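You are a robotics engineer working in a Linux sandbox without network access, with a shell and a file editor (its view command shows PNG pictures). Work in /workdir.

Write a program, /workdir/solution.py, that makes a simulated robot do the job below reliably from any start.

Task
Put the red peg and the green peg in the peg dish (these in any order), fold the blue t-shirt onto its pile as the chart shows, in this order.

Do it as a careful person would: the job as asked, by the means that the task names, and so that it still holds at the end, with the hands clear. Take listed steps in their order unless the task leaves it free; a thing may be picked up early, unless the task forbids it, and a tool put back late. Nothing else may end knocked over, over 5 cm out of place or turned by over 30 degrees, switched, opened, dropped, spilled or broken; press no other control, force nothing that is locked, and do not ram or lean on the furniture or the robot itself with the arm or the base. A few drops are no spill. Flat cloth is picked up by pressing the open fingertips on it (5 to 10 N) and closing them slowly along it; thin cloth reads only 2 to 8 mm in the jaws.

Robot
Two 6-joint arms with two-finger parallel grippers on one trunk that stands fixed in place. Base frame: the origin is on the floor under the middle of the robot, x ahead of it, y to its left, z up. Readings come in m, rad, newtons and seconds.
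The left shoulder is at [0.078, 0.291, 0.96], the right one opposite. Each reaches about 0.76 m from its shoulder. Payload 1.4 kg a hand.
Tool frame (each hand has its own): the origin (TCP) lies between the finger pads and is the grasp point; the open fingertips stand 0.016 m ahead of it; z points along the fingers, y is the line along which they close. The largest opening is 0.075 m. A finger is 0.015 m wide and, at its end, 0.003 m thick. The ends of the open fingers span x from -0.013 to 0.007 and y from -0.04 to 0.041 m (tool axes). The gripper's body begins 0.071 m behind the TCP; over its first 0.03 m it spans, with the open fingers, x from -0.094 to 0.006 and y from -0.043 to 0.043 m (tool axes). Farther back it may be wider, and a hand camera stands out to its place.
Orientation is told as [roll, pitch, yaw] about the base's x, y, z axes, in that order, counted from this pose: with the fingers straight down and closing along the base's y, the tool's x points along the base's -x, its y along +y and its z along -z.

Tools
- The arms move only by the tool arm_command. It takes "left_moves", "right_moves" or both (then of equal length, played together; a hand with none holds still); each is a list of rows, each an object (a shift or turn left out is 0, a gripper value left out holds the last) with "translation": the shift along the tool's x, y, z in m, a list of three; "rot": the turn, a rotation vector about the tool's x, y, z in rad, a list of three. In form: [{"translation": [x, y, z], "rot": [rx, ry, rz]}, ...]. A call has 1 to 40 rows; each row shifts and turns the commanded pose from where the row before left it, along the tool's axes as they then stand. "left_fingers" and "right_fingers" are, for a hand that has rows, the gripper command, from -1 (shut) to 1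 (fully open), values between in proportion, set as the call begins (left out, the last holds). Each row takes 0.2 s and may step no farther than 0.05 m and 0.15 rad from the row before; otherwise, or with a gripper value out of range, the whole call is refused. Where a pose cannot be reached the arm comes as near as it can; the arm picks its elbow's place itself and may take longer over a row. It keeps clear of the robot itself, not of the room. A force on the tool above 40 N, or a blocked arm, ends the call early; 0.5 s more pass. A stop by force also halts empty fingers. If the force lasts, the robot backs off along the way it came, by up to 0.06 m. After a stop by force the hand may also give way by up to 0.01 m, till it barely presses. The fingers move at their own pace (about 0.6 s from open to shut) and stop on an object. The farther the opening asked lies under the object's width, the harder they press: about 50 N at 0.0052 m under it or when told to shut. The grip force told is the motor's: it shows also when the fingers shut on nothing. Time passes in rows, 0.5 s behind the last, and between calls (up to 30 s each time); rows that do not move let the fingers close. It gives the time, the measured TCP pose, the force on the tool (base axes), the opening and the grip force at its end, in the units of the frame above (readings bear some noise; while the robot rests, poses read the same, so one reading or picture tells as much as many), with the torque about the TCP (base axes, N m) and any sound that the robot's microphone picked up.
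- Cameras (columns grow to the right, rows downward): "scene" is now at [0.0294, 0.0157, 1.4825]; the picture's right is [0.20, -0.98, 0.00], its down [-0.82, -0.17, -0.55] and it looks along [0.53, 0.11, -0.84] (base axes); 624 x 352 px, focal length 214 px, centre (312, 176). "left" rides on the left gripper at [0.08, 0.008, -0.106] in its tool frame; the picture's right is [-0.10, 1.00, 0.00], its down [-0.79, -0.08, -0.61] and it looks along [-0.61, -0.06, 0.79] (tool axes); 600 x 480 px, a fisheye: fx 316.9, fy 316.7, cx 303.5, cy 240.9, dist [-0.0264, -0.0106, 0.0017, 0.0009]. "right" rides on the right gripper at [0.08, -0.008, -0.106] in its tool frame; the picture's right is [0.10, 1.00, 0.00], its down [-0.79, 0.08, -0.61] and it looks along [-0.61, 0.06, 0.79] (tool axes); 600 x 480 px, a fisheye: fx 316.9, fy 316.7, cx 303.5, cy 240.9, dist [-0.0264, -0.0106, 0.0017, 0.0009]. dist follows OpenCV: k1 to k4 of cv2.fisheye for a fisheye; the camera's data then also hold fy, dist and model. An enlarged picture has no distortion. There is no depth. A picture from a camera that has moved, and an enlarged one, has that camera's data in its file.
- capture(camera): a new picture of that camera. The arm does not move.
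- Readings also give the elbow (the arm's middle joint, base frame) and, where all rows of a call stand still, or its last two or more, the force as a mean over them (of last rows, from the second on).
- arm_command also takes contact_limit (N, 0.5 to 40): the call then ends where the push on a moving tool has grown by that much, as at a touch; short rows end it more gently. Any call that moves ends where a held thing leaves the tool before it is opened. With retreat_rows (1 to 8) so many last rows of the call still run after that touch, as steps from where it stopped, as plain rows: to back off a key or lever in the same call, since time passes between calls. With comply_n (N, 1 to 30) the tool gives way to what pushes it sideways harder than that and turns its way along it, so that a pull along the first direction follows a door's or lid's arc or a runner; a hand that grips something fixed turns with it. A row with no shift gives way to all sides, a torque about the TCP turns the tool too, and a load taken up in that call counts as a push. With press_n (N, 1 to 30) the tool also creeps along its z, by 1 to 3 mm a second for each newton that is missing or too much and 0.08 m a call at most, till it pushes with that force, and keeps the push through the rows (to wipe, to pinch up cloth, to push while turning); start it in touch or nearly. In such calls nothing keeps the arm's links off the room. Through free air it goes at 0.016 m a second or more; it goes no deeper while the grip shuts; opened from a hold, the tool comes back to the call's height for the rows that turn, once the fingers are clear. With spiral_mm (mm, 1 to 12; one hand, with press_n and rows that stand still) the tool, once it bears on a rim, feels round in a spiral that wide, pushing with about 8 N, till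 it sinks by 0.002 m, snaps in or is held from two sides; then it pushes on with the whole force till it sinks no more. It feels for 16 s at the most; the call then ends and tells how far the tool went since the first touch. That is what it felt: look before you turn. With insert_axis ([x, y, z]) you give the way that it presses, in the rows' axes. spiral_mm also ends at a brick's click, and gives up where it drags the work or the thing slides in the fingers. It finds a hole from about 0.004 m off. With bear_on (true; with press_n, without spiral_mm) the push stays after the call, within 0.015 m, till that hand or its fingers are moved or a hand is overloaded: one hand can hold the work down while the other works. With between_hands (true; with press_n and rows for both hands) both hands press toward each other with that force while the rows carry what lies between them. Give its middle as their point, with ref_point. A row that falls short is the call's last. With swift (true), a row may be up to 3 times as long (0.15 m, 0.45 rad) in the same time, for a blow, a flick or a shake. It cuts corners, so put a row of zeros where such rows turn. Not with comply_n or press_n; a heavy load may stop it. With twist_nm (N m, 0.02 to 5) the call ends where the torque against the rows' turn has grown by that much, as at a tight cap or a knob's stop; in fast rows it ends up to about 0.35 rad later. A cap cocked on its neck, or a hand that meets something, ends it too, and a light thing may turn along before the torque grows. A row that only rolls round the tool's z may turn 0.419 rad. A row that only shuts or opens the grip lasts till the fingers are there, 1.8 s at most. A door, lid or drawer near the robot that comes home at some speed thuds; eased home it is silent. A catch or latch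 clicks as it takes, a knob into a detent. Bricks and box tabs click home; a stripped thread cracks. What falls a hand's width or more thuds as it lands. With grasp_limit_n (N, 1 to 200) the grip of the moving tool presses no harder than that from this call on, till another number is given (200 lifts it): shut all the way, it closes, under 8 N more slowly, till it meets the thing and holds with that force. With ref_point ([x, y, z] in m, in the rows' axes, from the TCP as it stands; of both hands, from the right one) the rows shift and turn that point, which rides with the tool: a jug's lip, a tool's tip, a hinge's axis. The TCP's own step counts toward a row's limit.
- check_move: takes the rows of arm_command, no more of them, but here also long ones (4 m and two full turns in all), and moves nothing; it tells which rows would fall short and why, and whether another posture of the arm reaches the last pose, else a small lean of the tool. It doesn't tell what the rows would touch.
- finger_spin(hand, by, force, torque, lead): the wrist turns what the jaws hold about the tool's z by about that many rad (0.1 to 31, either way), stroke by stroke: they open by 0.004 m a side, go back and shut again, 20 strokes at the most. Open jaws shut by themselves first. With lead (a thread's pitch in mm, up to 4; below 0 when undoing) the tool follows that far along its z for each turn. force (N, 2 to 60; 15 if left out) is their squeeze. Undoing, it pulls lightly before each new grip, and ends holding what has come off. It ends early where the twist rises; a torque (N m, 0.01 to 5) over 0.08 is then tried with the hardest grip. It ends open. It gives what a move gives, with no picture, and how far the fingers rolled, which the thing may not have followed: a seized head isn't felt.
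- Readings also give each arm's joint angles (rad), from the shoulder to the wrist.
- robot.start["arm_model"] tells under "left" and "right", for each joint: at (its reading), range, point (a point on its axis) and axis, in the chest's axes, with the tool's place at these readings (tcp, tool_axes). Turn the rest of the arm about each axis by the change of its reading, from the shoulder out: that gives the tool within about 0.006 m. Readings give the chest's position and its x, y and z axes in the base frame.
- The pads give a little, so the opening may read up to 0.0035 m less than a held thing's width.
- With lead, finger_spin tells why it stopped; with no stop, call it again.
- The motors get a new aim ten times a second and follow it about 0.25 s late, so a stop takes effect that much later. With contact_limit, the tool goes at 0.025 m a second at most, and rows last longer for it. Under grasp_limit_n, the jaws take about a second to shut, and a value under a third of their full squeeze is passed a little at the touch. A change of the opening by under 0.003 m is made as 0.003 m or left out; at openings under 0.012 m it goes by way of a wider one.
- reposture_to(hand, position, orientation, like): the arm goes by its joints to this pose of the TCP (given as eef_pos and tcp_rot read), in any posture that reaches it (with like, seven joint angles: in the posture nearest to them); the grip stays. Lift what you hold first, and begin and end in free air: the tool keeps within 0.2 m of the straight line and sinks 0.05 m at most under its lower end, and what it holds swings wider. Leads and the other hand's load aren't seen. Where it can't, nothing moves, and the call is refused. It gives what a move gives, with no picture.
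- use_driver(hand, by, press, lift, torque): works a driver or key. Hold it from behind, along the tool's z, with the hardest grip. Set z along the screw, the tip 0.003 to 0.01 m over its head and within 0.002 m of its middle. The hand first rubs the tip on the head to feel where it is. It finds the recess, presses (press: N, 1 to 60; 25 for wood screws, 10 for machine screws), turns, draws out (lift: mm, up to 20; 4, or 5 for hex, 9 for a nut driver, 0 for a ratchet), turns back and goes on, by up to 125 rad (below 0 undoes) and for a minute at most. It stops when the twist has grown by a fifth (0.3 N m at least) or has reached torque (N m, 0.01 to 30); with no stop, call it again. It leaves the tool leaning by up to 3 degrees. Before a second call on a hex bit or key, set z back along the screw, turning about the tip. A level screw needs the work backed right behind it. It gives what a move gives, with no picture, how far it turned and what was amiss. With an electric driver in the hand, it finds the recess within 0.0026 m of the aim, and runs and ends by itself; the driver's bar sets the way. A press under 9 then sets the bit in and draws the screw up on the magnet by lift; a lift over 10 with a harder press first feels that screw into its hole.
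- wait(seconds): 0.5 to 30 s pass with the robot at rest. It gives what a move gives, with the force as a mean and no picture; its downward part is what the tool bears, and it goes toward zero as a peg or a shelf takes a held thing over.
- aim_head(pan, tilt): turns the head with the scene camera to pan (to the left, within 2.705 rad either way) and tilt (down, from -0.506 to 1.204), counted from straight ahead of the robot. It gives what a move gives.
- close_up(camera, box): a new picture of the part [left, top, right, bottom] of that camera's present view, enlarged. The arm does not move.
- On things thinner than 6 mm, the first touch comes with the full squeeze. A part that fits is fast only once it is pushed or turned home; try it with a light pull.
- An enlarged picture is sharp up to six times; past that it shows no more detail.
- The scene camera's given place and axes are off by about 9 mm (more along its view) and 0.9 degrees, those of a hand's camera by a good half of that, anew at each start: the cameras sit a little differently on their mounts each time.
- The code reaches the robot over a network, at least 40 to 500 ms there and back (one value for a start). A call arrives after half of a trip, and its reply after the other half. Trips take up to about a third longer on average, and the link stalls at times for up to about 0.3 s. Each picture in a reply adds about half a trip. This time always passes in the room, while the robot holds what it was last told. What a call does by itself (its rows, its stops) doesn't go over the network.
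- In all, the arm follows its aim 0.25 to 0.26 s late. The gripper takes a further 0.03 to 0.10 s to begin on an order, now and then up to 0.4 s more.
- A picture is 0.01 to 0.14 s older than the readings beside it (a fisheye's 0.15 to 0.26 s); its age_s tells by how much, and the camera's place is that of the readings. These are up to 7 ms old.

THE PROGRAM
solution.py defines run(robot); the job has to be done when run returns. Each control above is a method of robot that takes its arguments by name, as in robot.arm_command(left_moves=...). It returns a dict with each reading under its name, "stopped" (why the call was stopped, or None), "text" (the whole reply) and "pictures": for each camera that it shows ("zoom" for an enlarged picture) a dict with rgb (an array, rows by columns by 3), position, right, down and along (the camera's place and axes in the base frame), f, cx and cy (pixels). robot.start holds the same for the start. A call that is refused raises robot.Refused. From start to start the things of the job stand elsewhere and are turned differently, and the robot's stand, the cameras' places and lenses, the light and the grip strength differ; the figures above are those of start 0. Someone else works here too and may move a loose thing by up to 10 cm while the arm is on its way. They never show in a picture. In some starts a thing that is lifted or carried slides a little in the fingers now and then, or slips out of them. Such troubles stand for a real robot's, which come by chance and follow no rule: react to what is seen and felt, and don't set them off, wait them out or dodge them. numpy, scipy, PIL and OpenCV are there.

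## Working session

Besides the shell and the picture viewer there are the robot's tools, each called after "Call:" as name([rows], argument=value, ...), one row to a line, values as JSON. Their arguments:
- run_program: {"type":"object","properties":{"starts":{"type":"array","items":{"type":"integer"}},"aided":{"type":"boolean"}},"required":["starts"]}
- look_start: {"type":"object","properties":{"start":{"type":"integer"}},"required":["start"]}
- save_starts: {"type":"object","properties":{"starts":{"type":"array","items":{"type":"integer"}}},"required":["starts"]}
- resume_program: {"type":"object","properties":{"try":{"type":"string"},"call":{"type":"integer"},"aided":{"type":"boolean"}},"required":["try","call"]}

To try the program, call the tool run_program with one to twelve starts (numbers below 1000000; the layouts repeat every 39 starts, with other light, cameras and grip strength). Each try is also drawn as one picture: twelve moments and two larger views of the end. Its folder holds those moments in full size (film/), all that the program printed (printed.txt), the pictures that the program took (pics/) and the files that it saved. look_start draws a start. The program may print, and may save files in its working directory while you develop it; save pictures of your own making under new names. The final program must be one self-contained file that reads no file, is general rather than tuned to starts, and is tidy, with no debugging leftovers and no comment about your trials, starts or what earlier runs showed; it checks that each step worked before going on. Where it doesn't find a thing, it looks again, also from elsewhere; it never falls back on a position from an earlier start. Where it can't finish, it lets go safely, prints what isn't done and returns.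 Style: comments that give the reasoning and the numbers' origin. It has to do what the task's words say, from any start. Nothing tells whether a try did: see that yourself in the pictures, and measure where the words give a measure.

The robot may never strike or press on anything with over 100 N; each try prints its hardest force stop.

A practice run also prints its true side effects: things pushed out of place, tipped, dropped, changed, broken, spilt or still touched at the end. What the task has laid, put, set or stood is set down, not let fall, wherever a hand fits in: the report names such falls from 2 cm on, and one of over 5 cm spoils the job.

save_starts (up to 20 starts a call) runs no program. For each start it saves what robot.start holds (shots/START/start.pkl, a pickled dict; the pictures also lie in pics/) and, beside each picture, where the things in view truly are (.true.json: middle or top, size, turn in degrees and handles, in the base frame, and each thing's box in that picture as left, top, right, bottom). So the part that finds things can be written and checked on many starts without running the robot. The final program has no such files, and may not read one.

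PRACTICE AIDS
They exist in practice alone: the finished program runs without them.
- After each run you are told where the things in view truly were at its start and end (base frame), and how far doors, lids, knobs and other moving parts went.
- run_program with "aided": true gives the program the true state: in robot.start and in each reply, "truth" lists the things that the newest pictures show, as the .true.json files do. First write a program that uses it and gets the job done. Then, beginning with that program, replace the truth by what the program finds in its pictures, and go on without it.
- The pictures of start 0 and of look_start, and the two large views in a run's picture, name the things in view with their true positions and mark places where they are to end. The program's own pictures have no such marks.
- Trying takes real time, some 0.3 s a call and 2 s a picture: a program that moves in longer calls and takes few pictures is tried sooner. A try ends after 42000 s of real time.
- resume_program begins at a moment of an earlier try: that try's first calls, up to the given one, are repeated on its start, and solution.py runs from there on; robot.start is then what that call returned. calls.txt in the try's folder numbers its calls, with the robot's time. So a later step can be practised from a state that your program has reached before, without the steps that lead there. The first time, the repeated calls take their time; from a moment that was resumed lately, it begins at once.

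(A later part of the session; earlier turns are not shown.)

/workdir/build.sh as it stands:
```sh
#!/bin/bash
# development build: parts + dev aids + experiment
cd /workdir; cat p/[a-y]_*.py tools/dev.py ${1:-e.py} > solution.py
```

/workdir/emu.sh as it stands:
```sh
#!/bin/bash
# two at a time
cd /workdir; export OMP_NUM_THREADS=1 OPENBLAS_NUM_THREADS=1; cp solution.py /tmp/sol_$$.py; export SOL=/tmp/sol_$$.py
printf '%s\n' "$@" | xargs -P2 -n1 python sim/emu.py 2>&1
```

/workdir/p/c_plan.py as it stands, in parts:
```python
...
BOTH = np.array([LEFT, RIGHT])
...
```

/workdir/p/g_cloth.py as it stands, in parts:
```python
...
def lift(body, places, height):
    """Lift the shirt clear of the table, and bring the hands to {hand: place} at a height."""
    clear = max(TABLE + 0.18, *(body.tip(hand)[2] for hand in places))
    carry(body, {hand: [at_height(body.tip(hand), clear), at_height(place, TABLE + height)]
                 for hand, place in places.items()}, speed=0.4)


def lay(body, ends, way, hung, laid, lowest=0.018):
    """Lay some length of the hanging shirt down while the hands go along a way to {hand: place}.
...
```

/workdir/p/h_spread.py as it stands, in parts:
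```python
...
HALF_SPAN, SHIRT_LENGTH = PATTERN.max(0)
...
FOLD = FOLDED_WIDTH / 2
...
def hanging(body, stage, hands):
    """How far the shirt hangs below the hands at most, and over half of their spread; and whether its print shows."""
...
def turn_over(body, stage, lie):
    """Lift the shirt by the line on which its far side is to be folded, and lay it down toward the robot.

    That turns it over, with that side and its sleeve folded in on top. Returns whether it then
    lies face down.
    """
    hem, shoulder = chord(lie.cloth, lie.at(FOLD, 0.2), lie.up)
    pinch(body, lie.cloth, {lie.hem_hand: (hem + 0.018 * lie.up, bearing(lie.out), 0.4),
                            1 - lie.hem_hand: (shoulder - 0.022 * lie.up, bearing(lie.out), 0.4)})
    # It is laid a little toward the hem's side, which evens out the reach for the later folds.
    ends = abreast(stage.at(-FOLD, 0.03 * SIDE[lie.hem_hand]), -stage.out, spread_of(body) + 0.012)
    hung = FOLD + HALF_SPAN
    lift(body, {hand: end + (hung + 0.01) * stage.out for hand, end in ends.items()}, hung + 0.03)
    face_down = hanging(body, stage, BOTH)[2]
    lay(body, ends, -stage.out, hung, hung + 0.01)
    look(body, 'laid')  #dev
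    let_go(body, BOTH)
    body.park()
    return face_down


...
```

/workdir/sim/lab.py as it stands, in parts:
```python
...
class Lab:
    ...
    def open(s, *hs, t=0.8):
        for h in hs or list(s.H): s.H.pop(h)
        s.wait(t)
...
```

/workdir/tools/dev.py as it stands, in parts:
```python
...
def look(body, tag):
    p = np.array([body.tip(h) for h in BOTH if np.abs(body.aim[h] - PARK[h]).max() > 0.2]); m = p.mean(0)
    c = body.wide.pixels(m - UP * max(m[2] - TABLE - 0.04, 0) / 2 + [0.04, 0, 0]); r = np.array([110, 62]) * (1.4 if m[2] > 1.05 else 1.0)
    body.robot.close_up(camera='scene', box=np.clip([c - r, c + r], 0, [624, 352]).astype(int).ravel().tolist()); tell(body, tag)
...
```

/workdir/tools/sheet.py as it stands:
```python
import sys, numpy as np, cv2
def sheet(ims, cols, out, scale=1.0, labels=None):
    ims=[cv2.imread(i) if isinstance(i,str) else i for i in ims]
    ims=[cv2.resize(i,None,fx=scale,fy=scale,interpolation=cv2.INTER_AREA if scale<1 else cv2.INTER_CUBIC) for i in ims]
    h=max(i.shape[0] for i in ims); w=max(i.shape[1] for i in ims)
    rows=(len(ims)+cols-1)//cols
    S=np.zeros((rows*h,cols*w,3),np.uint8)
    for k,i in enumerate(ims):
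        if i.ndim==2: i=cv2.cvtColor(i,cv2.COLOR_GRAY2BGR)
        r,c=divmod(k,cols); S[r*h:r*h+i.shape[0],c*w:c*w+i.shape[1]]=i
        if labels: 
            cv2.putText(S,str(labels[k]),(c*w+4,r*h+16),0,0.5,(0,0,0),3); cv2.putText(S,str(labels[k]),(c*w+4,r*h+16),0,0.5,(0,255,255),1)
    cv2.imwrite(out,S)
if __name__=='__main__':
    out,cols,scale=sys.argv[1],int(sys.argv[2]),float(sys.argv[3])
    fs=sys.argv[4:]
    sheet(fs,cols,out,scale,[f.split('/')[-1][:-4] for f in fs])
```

```bash
cd /workdir && cat p/f_pegs.py p/f_push.py tools/dev.py rep.sh
```

```text
# ---------------------------------------------------------------- the table and the pegs
PEG_HEIGHT, DISH_FLOOR, DISH_RIM, PILE_TOP = 0.016, TABLE + 0.004, TABLE + 0.03, TABLE + 0.042


class Table:
    """Where things are, as the head camera last saw them with the arms parked."""

    def __init__(self, body):
        self.body = body
        body.park()
        body.robot.aim_head(pan=0.0, tilt=1.0)
        self.depth = self.chart = self.pile = None
        self.survey()

    def survey(self):
        self.body.park()
        view = self.view = self.body.scene()
        cloths, self.dish = find_cloths(view), find_dish(view)
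        if not cloths or self.dish is None:
            raise Trouble('the shirt or the dish is not in sight')
        room, things = self.body.room, np.any(cloths + [self.dish], 0)
        if self.depth is None:
            self.depth = find_front(view, things)
            self.chart = find_chart(view, things, self.depth)
            room.put('chart', self.chart, TABLE + 0.27)
        self.shirt = cloths[0]
        self.pile = hull(cloths[-1]) if len(cloths) > 1 else np.zeros(MAP_SHAPE, bool)
        room.put('pile', self.pile, PILE_TOP)
        room.put('dish', self.dish & ~grown(self.dish, -0.006), DISH_RIM)

    def free_ground(self):
        """Map of the distance to the nearest thing or edge."""
        return np.minimum(distance_to(self.shirt | self.pile | self.dish | self.chart), self.depth)


def find_peg(view, colour, allowed):
    """Middle and direction of the peg of that colour within a map region, or None."""
    mask, vivid, light = view.on_level(TABLE + PEG_HEIGHT / 2, getattr(view, colour), view.vivid, view.light)
    found = parts(grown(grown(mask & allowed, 0.006), -0.006), 0.0003)
    for part in sorted(found, key=lambda part: -np.percentile(vivid[part], 90)):
        middle, size, _ = rectangle(part)
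        on_table = np.percentile(light[grown(part, 0.03) & ~part], 75) > np.log(120)
        if size[0] < 0.045 and size[1] < 0.11 and on_table:
            return middle, bearing(np.linalg.eigh(np.cov(MAP_POINTS[part].T))[1][:, 1])
    return None


def peg_route(room, peg, goals, max_tilt):
    """The best hand, and its grips on a peg and at one of some goals (point, direction, slack).

    Both grips have nearly the same tilt, so that the peg comes down level.
    """
    best = (np.inf, None)
    for hand in BOTH:
        cost, q = grips(room, hand, at_height(peg[0], TABLE), peg[1] + np.pi / 2, 0.25, max_tilt)
        for point, direction, slack in goals if len(q) else []:
            cost_to, q_to = grips(room, hand, point, direction + np.pi / 2, slack, max_tilt)
            tilt, tilt_to = (forward(hand, a)[1][:, 2, 0] for a in (q, q_to))
            total = cost[:, None] + cost_to + np.where(np.abs(tilt[:, None] - tilt_to) < 0.14, 0, np.inf)
            if total.size and total.min() < best[0]:
                i, j = np.unravel_index(np.argmin(total), total.shape)
                best = (total.min(), (hand, q[i], q_to[j]))
    return best[1]


def peg_goals(table, colour):
    """Places for a peg in the dish, and free spots on the way there for a change of hands."""
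    middle, _, turn = rectangle(table.dish)
    other = find_peg(table.view, 'green' if colour == 'red' else 'red', grown(table.dish, -0.01))
    # The pegs lie side by side, 0.022 m to either side of the dish's middle.
    ways = turn + np.pi / 2 * np.arange(4)
    if other is not None:
        ways = [min(other[1] + np.pi * np.arange(2),
                    key=lambda way: across(heading(way)) @ (other[0] - middle))]
    free = MAP_POINTS[(table.free_ground() > 0.06) & (MAP_POINTS[..., 0] > 0.24)][::41]
    spots = free[np.argsort(length(free - [0.3, 0.05]))[:40:4]]
    return ([(at_height(middle + 0.022 * across(heading(way)), DISH_FLOOR), way, 0.5) for way in ways],
            [(at_height(spot, TABLE), 0.0, np.pi / 2) for spot in spots])


def carry_peg(body, table, colour, peg):
    """One try to bring a peg into the dish, or else to where the other hand reaches it."""
    in_dish, on_the_way = peg_goals(table, colour)
    # Look from close by, since the peg may have been moved and the head camera is 0.02 m off.
    for _ in range(3):
        for max_tilt, direct in itertools.product((0.5, 0.75), (True, False)):
            goals = in_dish if direct else [g for g in on_the_way if length(g[0][:2] - peg[0]) > 0.15]
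            if route := peg_route(body.room, peg, goals, max_tilt):
                break
        else:
            raise Trouble(f'the {colour} peg is out of reach')
        hand, grip, goal = route
        body.park([1 - hand])
        body.transit({hand: shifted(hand, grip, 0.06 * UP)}, opening=FULL_OPENING)
        planned, peg = peg, find_peg(body.hand_view(hand), colour, length(MAP_POINTS - peg[0]) < 0.15)
        note('peg', colour, planned, 'hand', hand, 'dish', bool(direct), 'seen', peg)  #dev
        if peg is None:
            return
        if length(peg[0] - planned[0]) < 0.025 and abs(wrap(peg[1] - planned[1], np.pi)) < 0.2:
            break
    low = forward(hand, grip)[0] + at_height(peg[0] - planned[0], 0.0)
    body.press({hand: low}, 5.0, opening=0.042)
    body.fingers([hand], 0.0, grasp_limit_n=25)
    held = 0.008 < body.opening(hand) < 0.024
    if not (body.lead({hand: [low + 0.06 * UP]}, opening=None if held else 0.042) and held
            and body.transit({hand: shifted(hand, goal, 0.06 * UP)}, speed=0.24)):
        return
    low = forward(hand, goal)[0]
    if direct:
        dish = find_dish(body.hand_view(hand))
        note('dish', rectangle(table.dish)[0], dish is not None and rectangle(dish))  #dev
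        if dish is not None and rectangle(dish)[1][0] > 0.1:
            low[:2] += rectangle(dish)[0] - rectangle(table.dish)[0]
            body.room.put('dish', dish & ~grown(dish, -0.006), DISH_RIM)
    body.press({hand: low}, 4.0)
    body.fingers([hand], 0.032, grasp_limit_n=200)
    body.lead({hand: [low + 0.06 * UP]})


def put_pegs(body, table):
    for _ in range(10):
        reach = (table.depth > 0) & (length(MAP_POINTS) < 0.9) & ~table.chart & ~table.pile
        pegs = {colour: find_peg(table.view, colour, reach) for colour in ('red', 'green')}
        loose = [colour for colour, peg in pegs.items()
                 if peg is None or sample(distance_to(table.dish), peg[0]) > -0.008]
        if not loose:
            return
        found = [colour for colour in loose if pegs[colour]]
        if not found:
            raise Trouble(f'the {loose[0]} peg is not in sight')
        carry_peg(body, table, found[0], pegs[found[0]])
        table.survey()
    raise Trouble('the pegs are not in the dish')


# ---------------------------------------------------------------- sliding the pile and the dish
# Both may stand where the shirt has to be spread, and the pile where only one hand reaches it.
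# They are slid as far as need be, and back again in the end.
PILE_SIZE, DISH_SIZE = np.array([0.212, 0.176]), np.array([0.13, 0.12])
PUSH_GAP = 0.035        # the fingers come down this far from a side, which covers the head camera's error
CORNERS = np.array([[1, 1], [-1, 1], [-1, -1], [1, -1], [1, 1]]) / 2
# All pushes that are considered: the way, the side, the slant off its normal (with more, the
# fingers slide along the side), and the turn on the way.
WAYS, SIDES, SLANTS, TURNS = (a.ravel() for a in np.meshgrid(
    np.geomspace(0.008, 0.22, 13), np.arange(4) * np.pi / 2, np.linspace(-0.25, 0.25, 5),
    np.linspace(-3, 3, 5), indexing='ij'))
TURNS = TURNS * WAYS


def placed(points, middle, angle):
    """Points (ahead, to the left) of a thing, for one or many poses of it."""
    ahead = heading(np.asarray(angle))[..., None, :]
    return middle[..., None, :] + points[:, :1] * ahead + points[:, 1:] * across(ahead)


class Box:
    """The pile or the dish: where it stands, where it was found, and how it is slid."""

    def __init__(self, body, name, colour_map, size, top, middle, angle):
        self.body, self.name, self.colour_map, self.size, self.top = body, name, colour_map, size, top
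        self.middle, self.angle = middle, angle
        self.border = along_border(CORNERS * size, 0.012)
        self.shortfall = {}                 # by how much pushes fell short, for each hand and side
        self.locate()
        self.home = (self.middle, self.angle)

    def locate(self):
        """Look for the box round where it should be.

        The head sees the near sides low and the far sides high, so the outline is taken at
        two thirds of the height.
        """
        view = self.body.scene(self.middle + 0.27 * heading(np.arange(8) * np.pi / 4))
        seen = self.colour_map(view, (TABLE + 2 * self.top) / 3)
        misfit, self.middle, self.angle = fit_shape(seen, self.border, self.middle, self.angle, 0.12, 0.5)
        note(self.name, self.middle, np.degrees(self.angle), 'misfit', misfit)  #dev
        if misfit > 0.016:
            raise Trouble(f'the {self.name} is not in sight')
        corners = placed(CORNERS * self.size, self.middle, self.angle)
        self.map = polygon(corners)
        self.cover = hull(self.map | polygon(view.cast(view.pixels(at_height(corners, self.top)), TABLE)))
        self.body.room.put(self.name, self.map, self.top)

    def from_home(self, middle, angle):
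        return length(middle - self.home[0]) + self.size[0] / 2 * np.abs(wrap(angle - self.home[1]))

    def best_pose(self, cost):
        """Of the poses within 0.35 m and 0.4 rad of the present one, that of the least cost."""
        x, y, turn = (a.ravel() for a in np.meshgrid(*[np.linspace(-0.35, 0.35, 71)] * 2, np.linspace(-0.4, 0.4, 9)))
        middles, angles = self.middle + np.stack([x, y], -1), self.angle + turn
        best = np.argmin(cost(middles, angles))
        return middles[best], angles[best]

    def drag(self, cost):
        """Lay the open fingers on the box and draw it to the pose of the least cost.

        At 6 N the fingers hold better on a folded shirt than that does on the table.
        """
        body = self.body
        for _ in range(3):
            middle, angle = self.best_pose(cost)
            note('drag goal', middle, np.degrees(angle), 'cost', cost(self.middle, self.angle), '->', cost(middle, angle))  #dev
            if cost(self.middle, self.angle) < cost(middle, angle) + 0.012:
                return
            shares = np.linspace(0, 1, 7)
            turns, best = shares * (angle - self.angle), (np.inf, None)
            tracks = placed(np.array([[0, 0], [-0.03, 0], [-0.06, 0], [0.04, 0]]),
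                            self.middle + np.outer(shares, middle - self.middle), self.angle + turns)
            del body.room.blocks[self.name]
            for hand, k in itertools.product(BOTH, range(tracks.shape[1])):
                track = at_height(tracks[:, k] + body.offset(hand), self.top)
                costs, poses = grips(body.room, hand, track[0], self.angle + np.pi / 2, np.pi / 2, 0.5)
                axes = forward(hand, poses)[1]
                path = inverse(hand, track[:, None], np.array([turned(axes, turn) for turn in turns]))
                costs += (0.15 * k + 10 * np.maximum(np.maximum(JOINT_MIN - path, path - JOINT_MAX), 0).max((0, 2))
                          + 100 * np.maximum(MARGIN - body.room.clearance(forward(hand, path)[2]), 0).max((0, 2)))
                if costs.size and costs.min() < best[0]:
                    best = (costs.min(), (hand, path[:, np.argmin(costs)]))
            if best[1] is None:
                raise Trouble(f'the {self.name} is out of reach')
            hand, path = best[1]
            note('drag hand', hand, 'cost', best[0])  #dev
            tips = forward(hand, path)[0]
            body.transit({hand: shifted(hand, path[0], 0.05 * UP)}, opening=FULL_OPENING)
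            body.press({hand: tips[0]}, 6.0)
            # The soft arm trails a dragging command by some 0.025 m, so that reaches farther.
            error, lead = body.tip(hand) - tips[0], at_height(0.025 * unit((tips[-1] - tips[0])[:2]), 0.0)
            rows = np.tile(body.joints(), (len(path), 1, 1))
            rows[1:, hand] = [pressing(hand, shifted(hand, q, error + lead), 6.0) for q in path[1:]]
            body.play(rows, [hand], 0.1)
            note('drag short', tips[-1] + error - body.tip(hand))  #dev
            self.middle, self.angle = middle + (body.tip(hand) - error - tips[-1])[:2], angle
            body.lead({hand: [body.tip(hand) + 0.05 * UP]})
            body.park()
            self.locate()

    def _contacts(self):
        """Where each push meets its side, and whether that is possible.

        Friction under a sliding box acts at its corners, so a force whose line passes the middle
        at d bends its way by d / (half diagonal)^2 for each metre. Two fingertips carry the
        force anywhere between them.
        """
        inward, across_side = heading(self.angle + SIDES), np.abs(np.sin(SIDES)) > 0.5
        deep, wide = self.size[1 * across_side] / 2, self.size[1 * ~across_side] / 2
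        wanted = -((deep ** 2 + wide ** 2) * TURNS / WAYS + deep * np.sin(SLANTS)) / np.cos(SLANTS)
        aside = np.clip(wanted, 0.055 - wide, wide - 0.055)
        return aside[:, None] * across(inward) - deep[:, None] * inward, np.abs(wanted - aside) < 0.03

    def _pose(self, k, contact):
        """The best hand, joints and opening with which push k begins, or None.

        The flat side of the fingers faces the box, or their slanting side if they lean well
        back. Where they lean sideways for reach they are brought together, so that the upper
        fingertip stays below the top of the lowest shirt.
        """
        inward = heading(self.angle + SIDES[k])
        lead, lean = (a.ravel() for a in np.meshgrid([-0.05, -0.2, 0.55], np.linspace(-0.7, 0.7, 15)))
        axes = tool_axes(bearing(inward) + np.pi * (lead < 0), lead)
        axes = Rotation.from_rotvec(np.outer(lean, at_height(inward, 0.0))).as_matrix() @ axes
        opening = np.minimum(FULL_OPENING, 0.01 / (np.abs(np.sin(lean)) + 1e-6))
        heights = TABLE + 0.009 + opening / 2 * np.abs(np.sin(lean))
        tips = np.stack([self.middle + contact - PUSH_GAP * inward, self._track(k, contact)[-1]])
        q = inverse(BOTH[:, None, None], at_height(tips, 0.0)[:, None] + np.outer(heights, UP),
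                    np.stack([axes, turned(axes, TURNS[k])]))
        spare = np.minimum(q - JOINT_MIN, JOINT_MAX - q).min((1, 3))
        cost = 2 * lean ** 2 + (lead + 0.2) ** 2 + 2 * np.maximum(0.2 - spare, 0)
        for hand, way in sorted(zip(*np.nonzero(spare > 0.02)), key=cost.__getitem__)[:6]:
            if self.body.room.clearance(forward(hand, q[hand, :, way])[2]).min() > MARGIN / 2:
                return hand, q[hand, 0, way], opening[way]
        return None

    def _track(self, k, contact):
        shares = np.linspace(0, 1, 5)
        ahead = heading(self.angle + SIDES[k] + SLANTS[k] + shares * TURNS[k] / 2)
        return (self.middle + shares[:, None] * WAYS[k] * ahead
                + length(contact) * heading(bearing(contact) + shares * TURNS[k]))

    def _plan(self, cost, room_left):
        """The first of the two pushes that lower the cost most, or None if none is worth making."""
        contacts, possible = self._contacts()
        _, short, spots = np.unique(np.round(contacts / 0.03), True, True, axis=0)
        possible &= np.array([self._pose(k, contacts[k]) is not None for k in short])[spots.ravel()]
        pushes = np.flatnonzero(possible)
        effort = 0.008 + WAYS[pushes] * (0.02 + 0.2 * SLANTS[pushes] ** 2) + 0.01 * np.abs(TURNS[pushes])

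        def after(middle, angle):
            return (middle + WAYS[pushes, None] * heading(angle + (SIDES + SLANTS + TURNS / 2)[pushes]),
                    angle + TURNS[pushes])

        middles, angles = after(self.middle, self.angle)
        once = cost(middles, angles)
        twice = np.min(cost(*after(middles[:, None], angles[:, None])) + effort, -1, initial=np.inf)
        total = effort + np.minimum(once, 0.92 * twice + 0.08 * once) + 3 * np.maximum(-room_left(middles), 0)
        for best in np.argsort(total)[:200]:
            if total[best] > cost(self.middle, self.angle) - 0.006:
                break
            if pose := self._pose(pushes[best], contacts[pushes[best]]):
                return pushes[best], contacts[pushes[best]], *pose
        return None

    def push(self, cost, free):
        """Push the box by its sides to where the cost of its middle and angle is least.

        free maps the distance to other things and to the table's edge.
        """
        body, spare = self.body, min(sample(free, self.middle), self.size[1] / 2 + 0.01)
        for _ in range(8):
            block = body.room.blocks.pop(self.name)
            plan = self._plan(cost, lambda middles: sample(free, middles) - spare)
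            body.room.blocks[self.name] = block
            if not plan:
                return
            k, contact, hand, q, opening = plan
            inward, key, track = heading(self.angle + SIDES[k]), (hand, SIDES[k]), self._track(k, contact)
            goal = track[-1] - length(contact) * heading(bearing(contact) + TURNS[k])
            note('push', self.name, 'side', round(SIDES[k] / np.pi * 2), 'slant', SLANTS[k], 'way', WAYS[k], 'turn', np.degrees(TURNS[k]), 'expect', goal, 'hand', hand, 'opening', opening, 'short', self.shortfall.get(key))  #dev
            above = (self.top - TABLE + 0.03) * UP
            body.transit({hand: shifted(hand, q, above)}, opening=opening)
            del body.room.blocks[self.name]
            tip, axes, _ = forward(hand, q)
            track = tip + at_height(track - track[0] + (PUSH_GAP + self.shortfall.get(key, 0.0)) * inward, 0.0)
            back = track[-1] - at_height(0.025 * inward, 0.0)
            turns = np.array([turned(axes, share * TURNS[k]) for share in (0, 0, 0, 0.25, 0.5, 0.75, 1, 1, 1)])
            body.lead({hand: [tip + 0.025 * UP, tip, *track, back, back + above]}, turns={hand: turns},
                      speed=[0.12, 0.04, 0.06] + [0.1] * 5 + [0.2])
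            body.room.put(self.name, self.map | (length(MAP_POINTS - goal) < self.size[0] / 2), self.top)
            body.park()
            self.middle, self.angle = goal, self.angle + TURNS[k]
            self.locate()
            self.shortfall[key] = np.clip(self.shortfall.get(key, 0.0) + (goal - self.middle) @ inward, -0.025, 0.03)


def find_pile(body, table):
    """The pile is the print with an outline of the right size round it; its angle is that of the collar."""
    view = body.scene(MAP_POINTS[grown(table.shirt | table.pile, 0.03)][::50])
    cloth, border = cloth_map(view, PILE_TOP - 0.014), along_border(CORNERS * PILE_SIZE, 0.012)
    fits = [fit_shape(cloth, border, sun, angle, 0.024, 0.4) for sun, angle in find_prints(view, PILE_TOP)]
    if not fits:
        raise Trouble('the pile is not in sight')
    return Box(body, 'pile', cloth_map, PILE_SIZE, PILE_TOP, *min(fits, key=lambda fit: fit[0])[1:])


# ---- development only
import time as _time, builtins as _b, pickle as _pk, traceback as _tb
np.set_printoptions(precision=3, suppress=True, linewidth=220)
_log = open('log.txt', 'w')
_T0 = _time.time(); CAP = 55; import os as _os, re as _re; START = int(_re.findall(r'\d+', _os.getcwd())[-1])
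def note(*a): _b.print('   #', *[round(float(x), 4) if isinstance(x, (float, np.floating)) else x for x in a], file=_log, flush=True)
def dump(name, img): cv2.imwrite(name + '.png', img)
class Spy:
    def __init__(s, r): s.r = r; s.start = r.start; s.Refused = r.Refused; s.n = 0; s.body = None; s.truth = r.start.get('truth'); s.cpu = _time.process_time()
    def __getattr__(s, name):
        def call(**kw):
            if _time.time() - _T0 > CAP * 60: raise TimeoutError('dev cap')
            t = _time.time(); cpu = _time.process_time() - s.cpu; r = getattr(s.r, name)(**kw); s.n += 1; s.truth = r.get('truth', s.truth)
            hs = [h for h in HANDS if h + '_moves' in kw and h + '_eef_pos' in r]
            msg = f"{s.n:3d} t={r.get('t')} cpu {cpu:.1f} real {_time.time() - t:.0f} {name} " + ' '.join(f'{k}={len(v) if "moves" in k else round(v, 2) if isinstance(v, float) else v}' for k, v in kw.items())
            for h in hs: msg += f"\n      {h[0]} p={np.array(r[h + '_eef_pos'])} F={r[h + '_contact_force']} w={r[h + '_gripper_width']}"
            for l in r['text'].split('\n'):
                if l and not l.startswith(('t:', 'chest', 'head', 'left_', 'right_', 'left joints allow', 'right joints allow')) and name not in ('capture', 'close_up'): msg += '\n      !! ' + l[:600]
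            _b.print(msg, file=_log, flush=True); s.cpu = _time.process_time(); return r
        return call
def true(body, name='blue t-shirt'):
    return next((t for t in body.robot.truth or [] if t['name'] == name and 'centre' in t), None)
_send0 = Body._send
def _send1(s, path, hands, opening, **o):
    ok = _send0(s, path, hands, opening, **o)
    note('lag mm', *[((s.pose(h)[0] - forward(h, s.aim[h])[0]) * 1000).round(0) for h in hands], 'mrad', *[((s.aim[h] - s.joints()[h]) * 1000).round(0) for h in hands]); return ok
Body._send = _send1
def run(robot):
    try: main(Spy(robot))
    except Exception: note(_tb.format_exc())
def look(body, tag):
    p = np.array([body.tip(h) for h in BOTH if np.abs(body.aim[h] - PARK[h]).max() > 0.2]); m = p.mean(0)
    c = body.wide.pixels(m - UP * max(m[2] - TABLE - 0.04, 0) / 2 + [0.04, 0, 0]); r = np.array([110, 62]) * (1.4 if m[2] > 1.05 else 1.0)
    body.robot.close_up(camera='scene', box=np.clip([c - r, c + r], 0, [624, 352]).astype(int).ravel().tolist()); tell(body, tag)
def tell(body, tag):
    t = true(body); note('TRUE', tag, t and {k: t.get(k) for k in ('own_corners', 'neck', 'lies_open', 'top_z', 'size', 'centre', 'yaw')}, 'tips', body.tip(0), body.tip(1))
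PEEK = False
def peek(body, hands):
    if PEEK:
        for h in hands: body.robot.capture(camera=HANDS[h])
def resumed(robot):
    robot.start = dict(robot.start); robot.start['pictures'] = {h: robot.capture(camera=h)['pictures'][h] for h in HANDS}
    return Body(robot)
def slabs(body): note('TRUE', [(t['name'][:6], t['centre'], t.get('yaw', t.get('turn_deg'))) for t in body.robot.truth or [] if t['name'] in ('folded blue t-shirt', 'peg dish') and 'centre' in t])
#!/bin/bash
# rep.sh dir... : sheet of zooms + key notes
cd /workdir; F=""; for d in "$@"; do [ -d $d/pics ] && F="$F $(ls $d/pics/*zoom.png)" || F="$F $(ls $d/*zoom.png)"; echo "== $d"; grep -h "^ *[0-9]* t=.*close_up\|# lie\|SLIP\|# box\|# stage\|DONE\|# ROUND\|# hung\|Error\|Trouble\|# drag goal\|# push\|!! .*[Ss]top" $d/log.txt | grep -v "note(" | sed 's/   # //; s/ t=None.*//' | tr '\n' '|' | cut -c1-${W:-2500}; echo; done
rm -f view/a.png; python tools/sheet.py view/a.png ${C:-6} ${S:-0.36} $F
```

```bash
cd /workdir && ls old old/p_022 && grep -n "def lay_out" -A42 old/p_022/*.py old/e_021.py | head -120; ls runs | tr '\n' ' '
```

```text
old:
e_021.py
p_022

old/p_022:
a_head.py
b_kin.py
c_plan.py
d_see.py
e_arms.py
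f_pegs.py
f_push.py
g_cloth.py
h_fold.py
old/p_022/h_fold.py:111:def lay_out(body, table, stage, sleeve_hand, beyond):
old/p_022/h_fold.py-112-    """Lay the shirt down toward the robot, held by one side; the face to the robot goes down.
old/p_022/h_fold.py-113-
old/p_022/h_fold.py-114-    If that is the print, and it is known how far each hand holds it beyond the side seam, they
old/p_022/h_fold.py-115-    also fold that side back over the shirt. Returns whether they did.
old/p_022/h_fold.py-116-    """
old/p_022/h_fold.py-117-    spread = hang_out(body, stage.at(0.255), stage.along, TABLE + 0.43, 0.38)
old/p_022/h_fold.py-118-    look(body, 'hung')  #dev
old/p_022/h_fold.py-119-    folding = beyond is not None and faces_robot(body)
old/p_022/h_fold.py-120-    fold, tracks, alongs = -FOLDED_WIDTH / 2, {}, SIDE * spread / 2 - 0.025 * SIDE[sleeve_hand]
old/p_022/h_fold.py-121-    for hand in BOTH:
old/p_022/h_fold.py-122-        hold = HALF_BODY - 0.01 + beyond[hand] if beyond else SLEEVE_HOLD if hand == sleeve_hand else HEM_HOLD
old/p_022/h_fold.py-123-        # The hands run ahead of the cloth at first, so that its far tips are drawn out flat.
old/p_022/h_fold.py-124-        way = [(0.255, 0.255 + hold), (0.23, 0.215 + hold), (-0.02, 0.07 + hold), (fold - 0.01, hold + fold + 0.01)]
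old/p_022/h_fold.py-125-        if not folding:
old/p_022/h_fold.py-126-            way.append((fold - 0.02, 0.015))
old/p_022/h_fold.py-127-        tracks[hand] = [at_height(stage.at(out, alongs[hand]), TABLE + TIP + height) for out, height in way]
old/p_022/h_fold.py-128-    carry(body, tracks, speed=0.3)
old/p_022/h_fold.py-129-    if folding:
old/p_022/h_fold.py-130-        edge, out, seen = straight_side(find_shirt(body, table, stage.middle)[1], stage.out)
old/p_022/h_fold.py-131-        note('far seam', (edge - stage.middle) @ stage.out, np.degrees(bearing(out) - bearing(stage.out)), 'seen', seen)  #dev
old/p_022/h_fold.py-132-        if seen < 0.05 or (edge - stage.middle) @ stage.out < 0.07:
old/p_022/h_fold.py-133-            edge, out = stage.at(0.137), stage.out
old/p_022/h_fold.py-134-        spots = {}
old/p_022/h_fold.py-135-        for hand in BOTH:
old/p_022/h_fold.py-136-            tip = body.tip(hand)
old/p_022/h_fold.py-137-            short = ((edge + np.median(body.offsets[hand], 0) - tip[:2]) @ out - FOLDED_WIDTH + beyond[hand]
old/p_022/h_fold.py-138-                     - NEAR_LOOP[int(hand == sleeve_hand)])
old/p_022/h_fold.py-139-            spots[hand], tracks[hand] = tip[:2] + short * out, [at_height(tip[:2] + 0.8 * short * out, TABLE + 0.05)]
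old/p_022/h_fold.py-140-            note('near fold', hand, 'beyond', beyond[hand], 'short', short, 'edge', (edge - stage.middle) @ out)  #dev
old/p_022/h_fold.py-141-        carry(body, tracks, speed=0.15)
old/p_022/h_fold.py-142-        carry(body, {hand: [at_height(spot, TABLE + TIP + 0.012)] for hand, spot in spots.items()}, speed=0.15)
old/p_022/h_fold.py-143-        look(body, 'down')  #dev
old/p_022/h_fold.py-144-    let_go(body, BOTH)
old/p_022/h_fold.py-145-    body.park()
old/p_022/h_fold.py-146-    return folding
old/p_022/h_fold.py-147-
old/p_022/h_fold.py-148-
old/p_022/h_fold.py-149-def far_corners(cloth, out, sleeve_hand):
old/p_022/h_fold.py-150-    """Picks for the far hem corner and the top of the far sleeve, or None if they do not show."""
old/p_022/h_fold.py-151-    up = SIDE[sleeve_hand] * across(out)
old/p_022/h_fold.py-152-    hem = within(cloth, farthest(cloth, unit(out - 0.8 * up)) + 0.015 * up, 0.0)
old/p_022/h_fold.py-153-    sleeve = within(cloth, farthest(cloth, unit(out + 0.4 * up)) - 0.03 * out + 0.02 * up, 0.012)
003_start6 004_start6 005_start0 005_start12 005_start16 005_start17 005_start21 005_start22 005_start23 005_start29 005_start3 005_start33 005_start36 005_start8 006_start2 006_start25 006_start4 006_start5 006_start6 006_start8 007_start2 007_start25 007_start32 007_start38 007_start4 007_start5 008_start1 008_start10 008_start14 008_start15 008_start7 008_start9 009_start1 009_start10 009_start14 009_start15 009_start7 009_start9 010_start11 010_start13 010_start18 010_start19 010_start2 010_start20 010_start24 010_start25 010_start26 010_start4 010_start5 010_start6 011_start20 011_start22 011_start27 011_start28 011_start30 011_start31 011_start32 011_start34 011_start35 011_start37 011_start38 011_start8 012_start13 012_start15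 012_start19 012_start2 012_start20 012_start5 013_start2 014_start5 015_start19 016_start19 017_start19 018_start19 019_start19 020_start19 020_start20 020_start21 021_start19 022_start12 022_start16 022_start17 022_start19 022_start28 022_start4 022_start6 022_start7 
```

```bash
cd /workdir && python - <<'E'
import re
s=open('p/h_spread.py').read()
old=s[s.index("    hung = FOLD + HALF_SPAN\n"):s.index("    look(body, 'laid')")]
new='''    # The sleeve hangs 0.32 m and comes down first; the side seam hangs 0.22 m. Both are drawn 0.03 m.
    lift(body, {hand: end + 0.355 * stage.out for hand, end in ends.items()}, 0.35)
    face_down = hanging(body, stage, BOTH)[2]
    lay(body, ends, -stage.out, 0.22, 0.255)
'''
s=s.replace(old,new)
open('p/h_spread.py','w').write(s)
E
./build.sh && time FLAT=-1 TB=900 EMU="dict(kc=30,Lb=.009,yld=4)" ./emu.sh 19 13 && W=3500 ./rep.sh /tmp/emu/19 /tmp/emu/13
```

```text
19 t=225 awake 110 calls 227 real 85 [] pegs [20, 20] Traceback (most recent call last):
  File "solution.py", line 1613, in run
    try: main(Spy(robot))
         ~~~~^^^^^^^^^^^^
  File "solution.py", line 1638, in main
    fold_shirt(body, stage); stage.restore(); slabs(body); note('ALL DONE')
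    ~~~~~~~~~~^^^^^^^^^^^^^
  File "solution.py", line 1575, in fold_shirt
    lie = spread_out(body, stage)
  File "solution.py", line 1453, in spread_out
    raise Trouble('the shirt could not be spread out')
Trouble: the shirt could not be spread out


13 t=314 awake 168 calls 279 real 158 [(55.2, 'arms meet'), (215.8, 'pinch missed'), (222.7, 'arms meet'), (264.9, 'pinch missed')] pegs [20, 20] Traceback (most recent call last):
  File "solution.py", line 1613, in run
    try: main(Spy(robot))
         ~~~~^^^^^^^^^^^^
  File "solution.py", line 1638, in main
    fold_shirt(body, stage); stage.restore(); slabs(body); note('ALL DONE')
    ~~~~~~~~~~^^^^^^^^^^^^^
  File "solution.py", line 1575, in fold_shirt
    lie = spread_out(body, stage)
  File "solution.py", line 1453, in spread_out
    raise Trouble('the shirt could not be spread out')
Trouble: the shirt could not be spread out


== /tmp/emu/19
  6|  7|  8|stage [0.38 0.  ] -0.0 cost 0.0243|  9|lie: misfit 0.0037 area 0.1317 flat True hem 0 turn -0.0 straight 0.256 folds [0.147 0.151] neat False|hung 0.346 median 0.248 low quarter 0.234 sun 60 spread 0.3575| 19| 21| 27|lie: misfit 0.004 area 0.0942 flat True hem 0 turn -3.008 straight 0.414 folds [0.061 0.061] neat False|hung 0.362 median 0.258 low quarter 0.226 sun 0 spread 0.3595| 37| 39| 45|lie: misfit 0.004 area 0.0987 flat True hem 0 turn -3.008 straight 0.416 folds [0.074 0.071] neat True|hung 0.362 median 0.25 low quarter 0.238 sun 47 spread 0.3573| 55| 57| 63|lie: misfit 0.0048 area 0.0978 flat True hem 0 turn -1.0027 straight 0.412 folds [0.064 0.075] neat False|hung 0.37 median 0.248 low quarter 0.238 sun 0 spread 0.3595| 73| 75| 81|lie: misfit 0.0038 area 0.0969 flat True hem 0 turn -1.0027 straight 0.412 folds [0.064 0.069] neat False|hung 0.358 median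 0.242 low quarter 0.234 sun 47 spread 0.3634| 92| 94|100|lie: misfit 0.0037 area 0.0942 flat True hem 0 turn -0.0 straight 0.392 folds [0.059 0.066] neat False|hung 0.366 median 0.246 low quarter 0.234 sun 0 spread 0.3605|110|112|118|lie: misfit 0.0045 area 0.0967 flat True hem 0 turn -1.0027 straight 0.414 folds [0.064 0.072] neat False|hung 0.37 median 0.242 low quarter 0.222 sun 53 spread 0.3643|128|130|136|lie: misfit 0.0049 area 0.095 flat True hem 0 turn -3.008 straight 0.406 folds [0.065 0.062] neat False|hung 0.362 median 0.25 low quarter 0.242 sun 0 spread 0.3618|146|148|154|lie: misfit 0.0037 area 0.096 flat True hem 0 turn -5.0134 straight 0.418 folds [0.084 0.044] neat False|hung 0.378 median 0.242 low quarter 0.222 sun 47 spread 0.3566|164|166|172|lie: misfit 0.0048 area 0.0958 flat True hem 0 turn -3.008 straight 0.39 folds [0.066 0.064] neat False|hung 0.37 median 0.246 low quarter 0.242 sun 0 spread 0.3579|182|184|190|lie: misfit 0.0037 area 0.097 flat True hem 0 turn -4.0107 straight 0.398 folds [0.073 0.063] neat False|hung 0.366 median 0.238 low quarter 0.226 sun 44 spread 0.355|200|202|208|lie: misfit 0.0063 area 0.0953 flat True hem 0 turn -5.0134 straight 0.392 folds [0.076 0.051] neat False|hung 0.346 median 0.234 low quarter 0.226 sun 0 spread 0.3581|218|220|    raise Trouble('the shirt could not be spread out')|Trouble: the shirt could not be spread out|

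== /tmp/emu/13
  6|  7|  8|stage [0.38 0.  ] -0.0 cost 0.0243|drag goal [ 0.41  -0.382] 1.6683 cost 0.1945 -> 0.04| 16|drag goal [ 0.406 -0.378] 0.9521 cost 0.0481 -> 0.0396| 17|lie: misfit 0.0037 area 0.1331 flat True hem 0 turn -0.0 straight 0.282 folds [0.149 0.159] neat False|hung 0.33 median 0.228 low quarter 0.214 sun 47 spread 0.3554| 28| 30| 36|lie: misfit 0.004 area 0.0991 flat True hem 0 turn 3.008 straight 0.4 folds [0.071 0.076] neat True| 46| 54|box [0.392 0.041] -96.7323 size 0.207 0.4128 fill 0.9531 widths [0.215 0.22  0.199 0.181 0.168]| 63| 71|drag goal [ 0.426 -0.258] 0.9521 cost 0.311 -> 0.0082| 78|drag goal [ 0.418 -0.261] 0.9521 cost 0.0623 -> 0.0082| 85|drag goal [ 0.409 -0.265] 0.9521 cost 0.032 -> 0.0085| 93| 94|box [ 0.377 -0.129] -100.17 size 0.2264 0.3632 fill 0.5554 widths [0.213 0.237 0.172 0.017 0.017]|SLIP the hem is not folded up neatly|drag goal [ 0.407 -0.373] 0.9521 cost 0.1446 -> 0.0403|105|drag goal [ 0.412 -0.38 ] 0.2359 cost 0.0442 -> 0.0402|106|lie: misfit 0.0148 area 0.0465 flat False hem 1 turn 25.0669 straight 0.078 folds [0.105 0.014] neat False|ROUND [np.int64(1)] area 0.0465|hung 0.546 median 0.498 low quarter 0.174 sun 0 spread 0.0|115|117|ROUND [np.int64(0)] area 0.055|hung 0.226 median 0.16 low quarter 0.05 sun 0 spread 0.416|128|135|ROUND [np.int64(1)] area 0.0593|hung 0.482 median 0.314 low quarter 0.282 sun 0 spread 0.2876|145|153|lie: misfit 0.0145 area 0.0704 flat False hem 0 turn 20.0535 straight 0.168 folds [0.02 0.12] neat False|ROUND [np.int64(0), np.int64(1)] area 0.0704|hung 0.374 median 0.25 low quarter 0.242 sun 85 spread 0.3653|164|172|lie: misfit 0.0135 area 0.0616 flat False hem 0 turn -11.0294 straight 0.224 folds [-0.009 -0.015] neat False|ROUND [np.int64(0), np.int64(1)] area 0.0616|hung 0.194 median 0.178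 low quarter 0.154 sun 0 spread 0.3289|183|190|ROUND [np.int64(0)] area 0.0328|SLIP the cloth is not in the fingers|203|lie: misfit 0.0121 area 0.0392 flat False hem 1 turn 12.0321 straight 0.298 folds [-0.007 -0.104] neat False|ROUND [np.int64(0)] area 0.0392|hung 0.338 median 0.312 low quarter 0.294 sun 0 spread 0.0|212|214|ROUND [np.int64(1)] area 0.0554|hung 0.09 median 0.074 low quarter 0.05 sun 0 spread 0.3545|224|231|ROUND [np.int64(0)] area 0.0419|SLIP the cloth is not in the fingers|244|lie: misfit 0.0145 area 0.0504 flat False hem 1 turn 42.1124 straight 0.154 folds [-0.029 -0.061] neat False|ROUND [np.int64(1)] area 0.0504|hung 0.454 median 0.41 low quarter 0.402 sun 0 spread 0.0|253|255|ROUND [np.int64(0)] area 0.0419|SLIP the cloth is not in the fingers|267|lie: misfit 0.014 area 0.033 flat False hem 0 turn -28.0749 straight 0.148 folds [-0.081 -0.03 ] neat False|ROUND [np.int64(0)] area 0.033|SLIP the cloth is not in the fingers|    raise Trouble('the shirt could not be spread out')|Trouble: the shirt could not be spread out|

real	2m39.513s
user	3m51.448s
sys	0m1.629s
```

```bash
cd /workdir && rm -f view/a.png; python tools/sheet.py view/a.png 4 0.52 $(ls /tmp/emu/13/*zoom.png | sed -n '5,16p') $(ls /tmp/emu/19/*zoom.png | sed -n '5,8p')
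```

```text
(no output)
```

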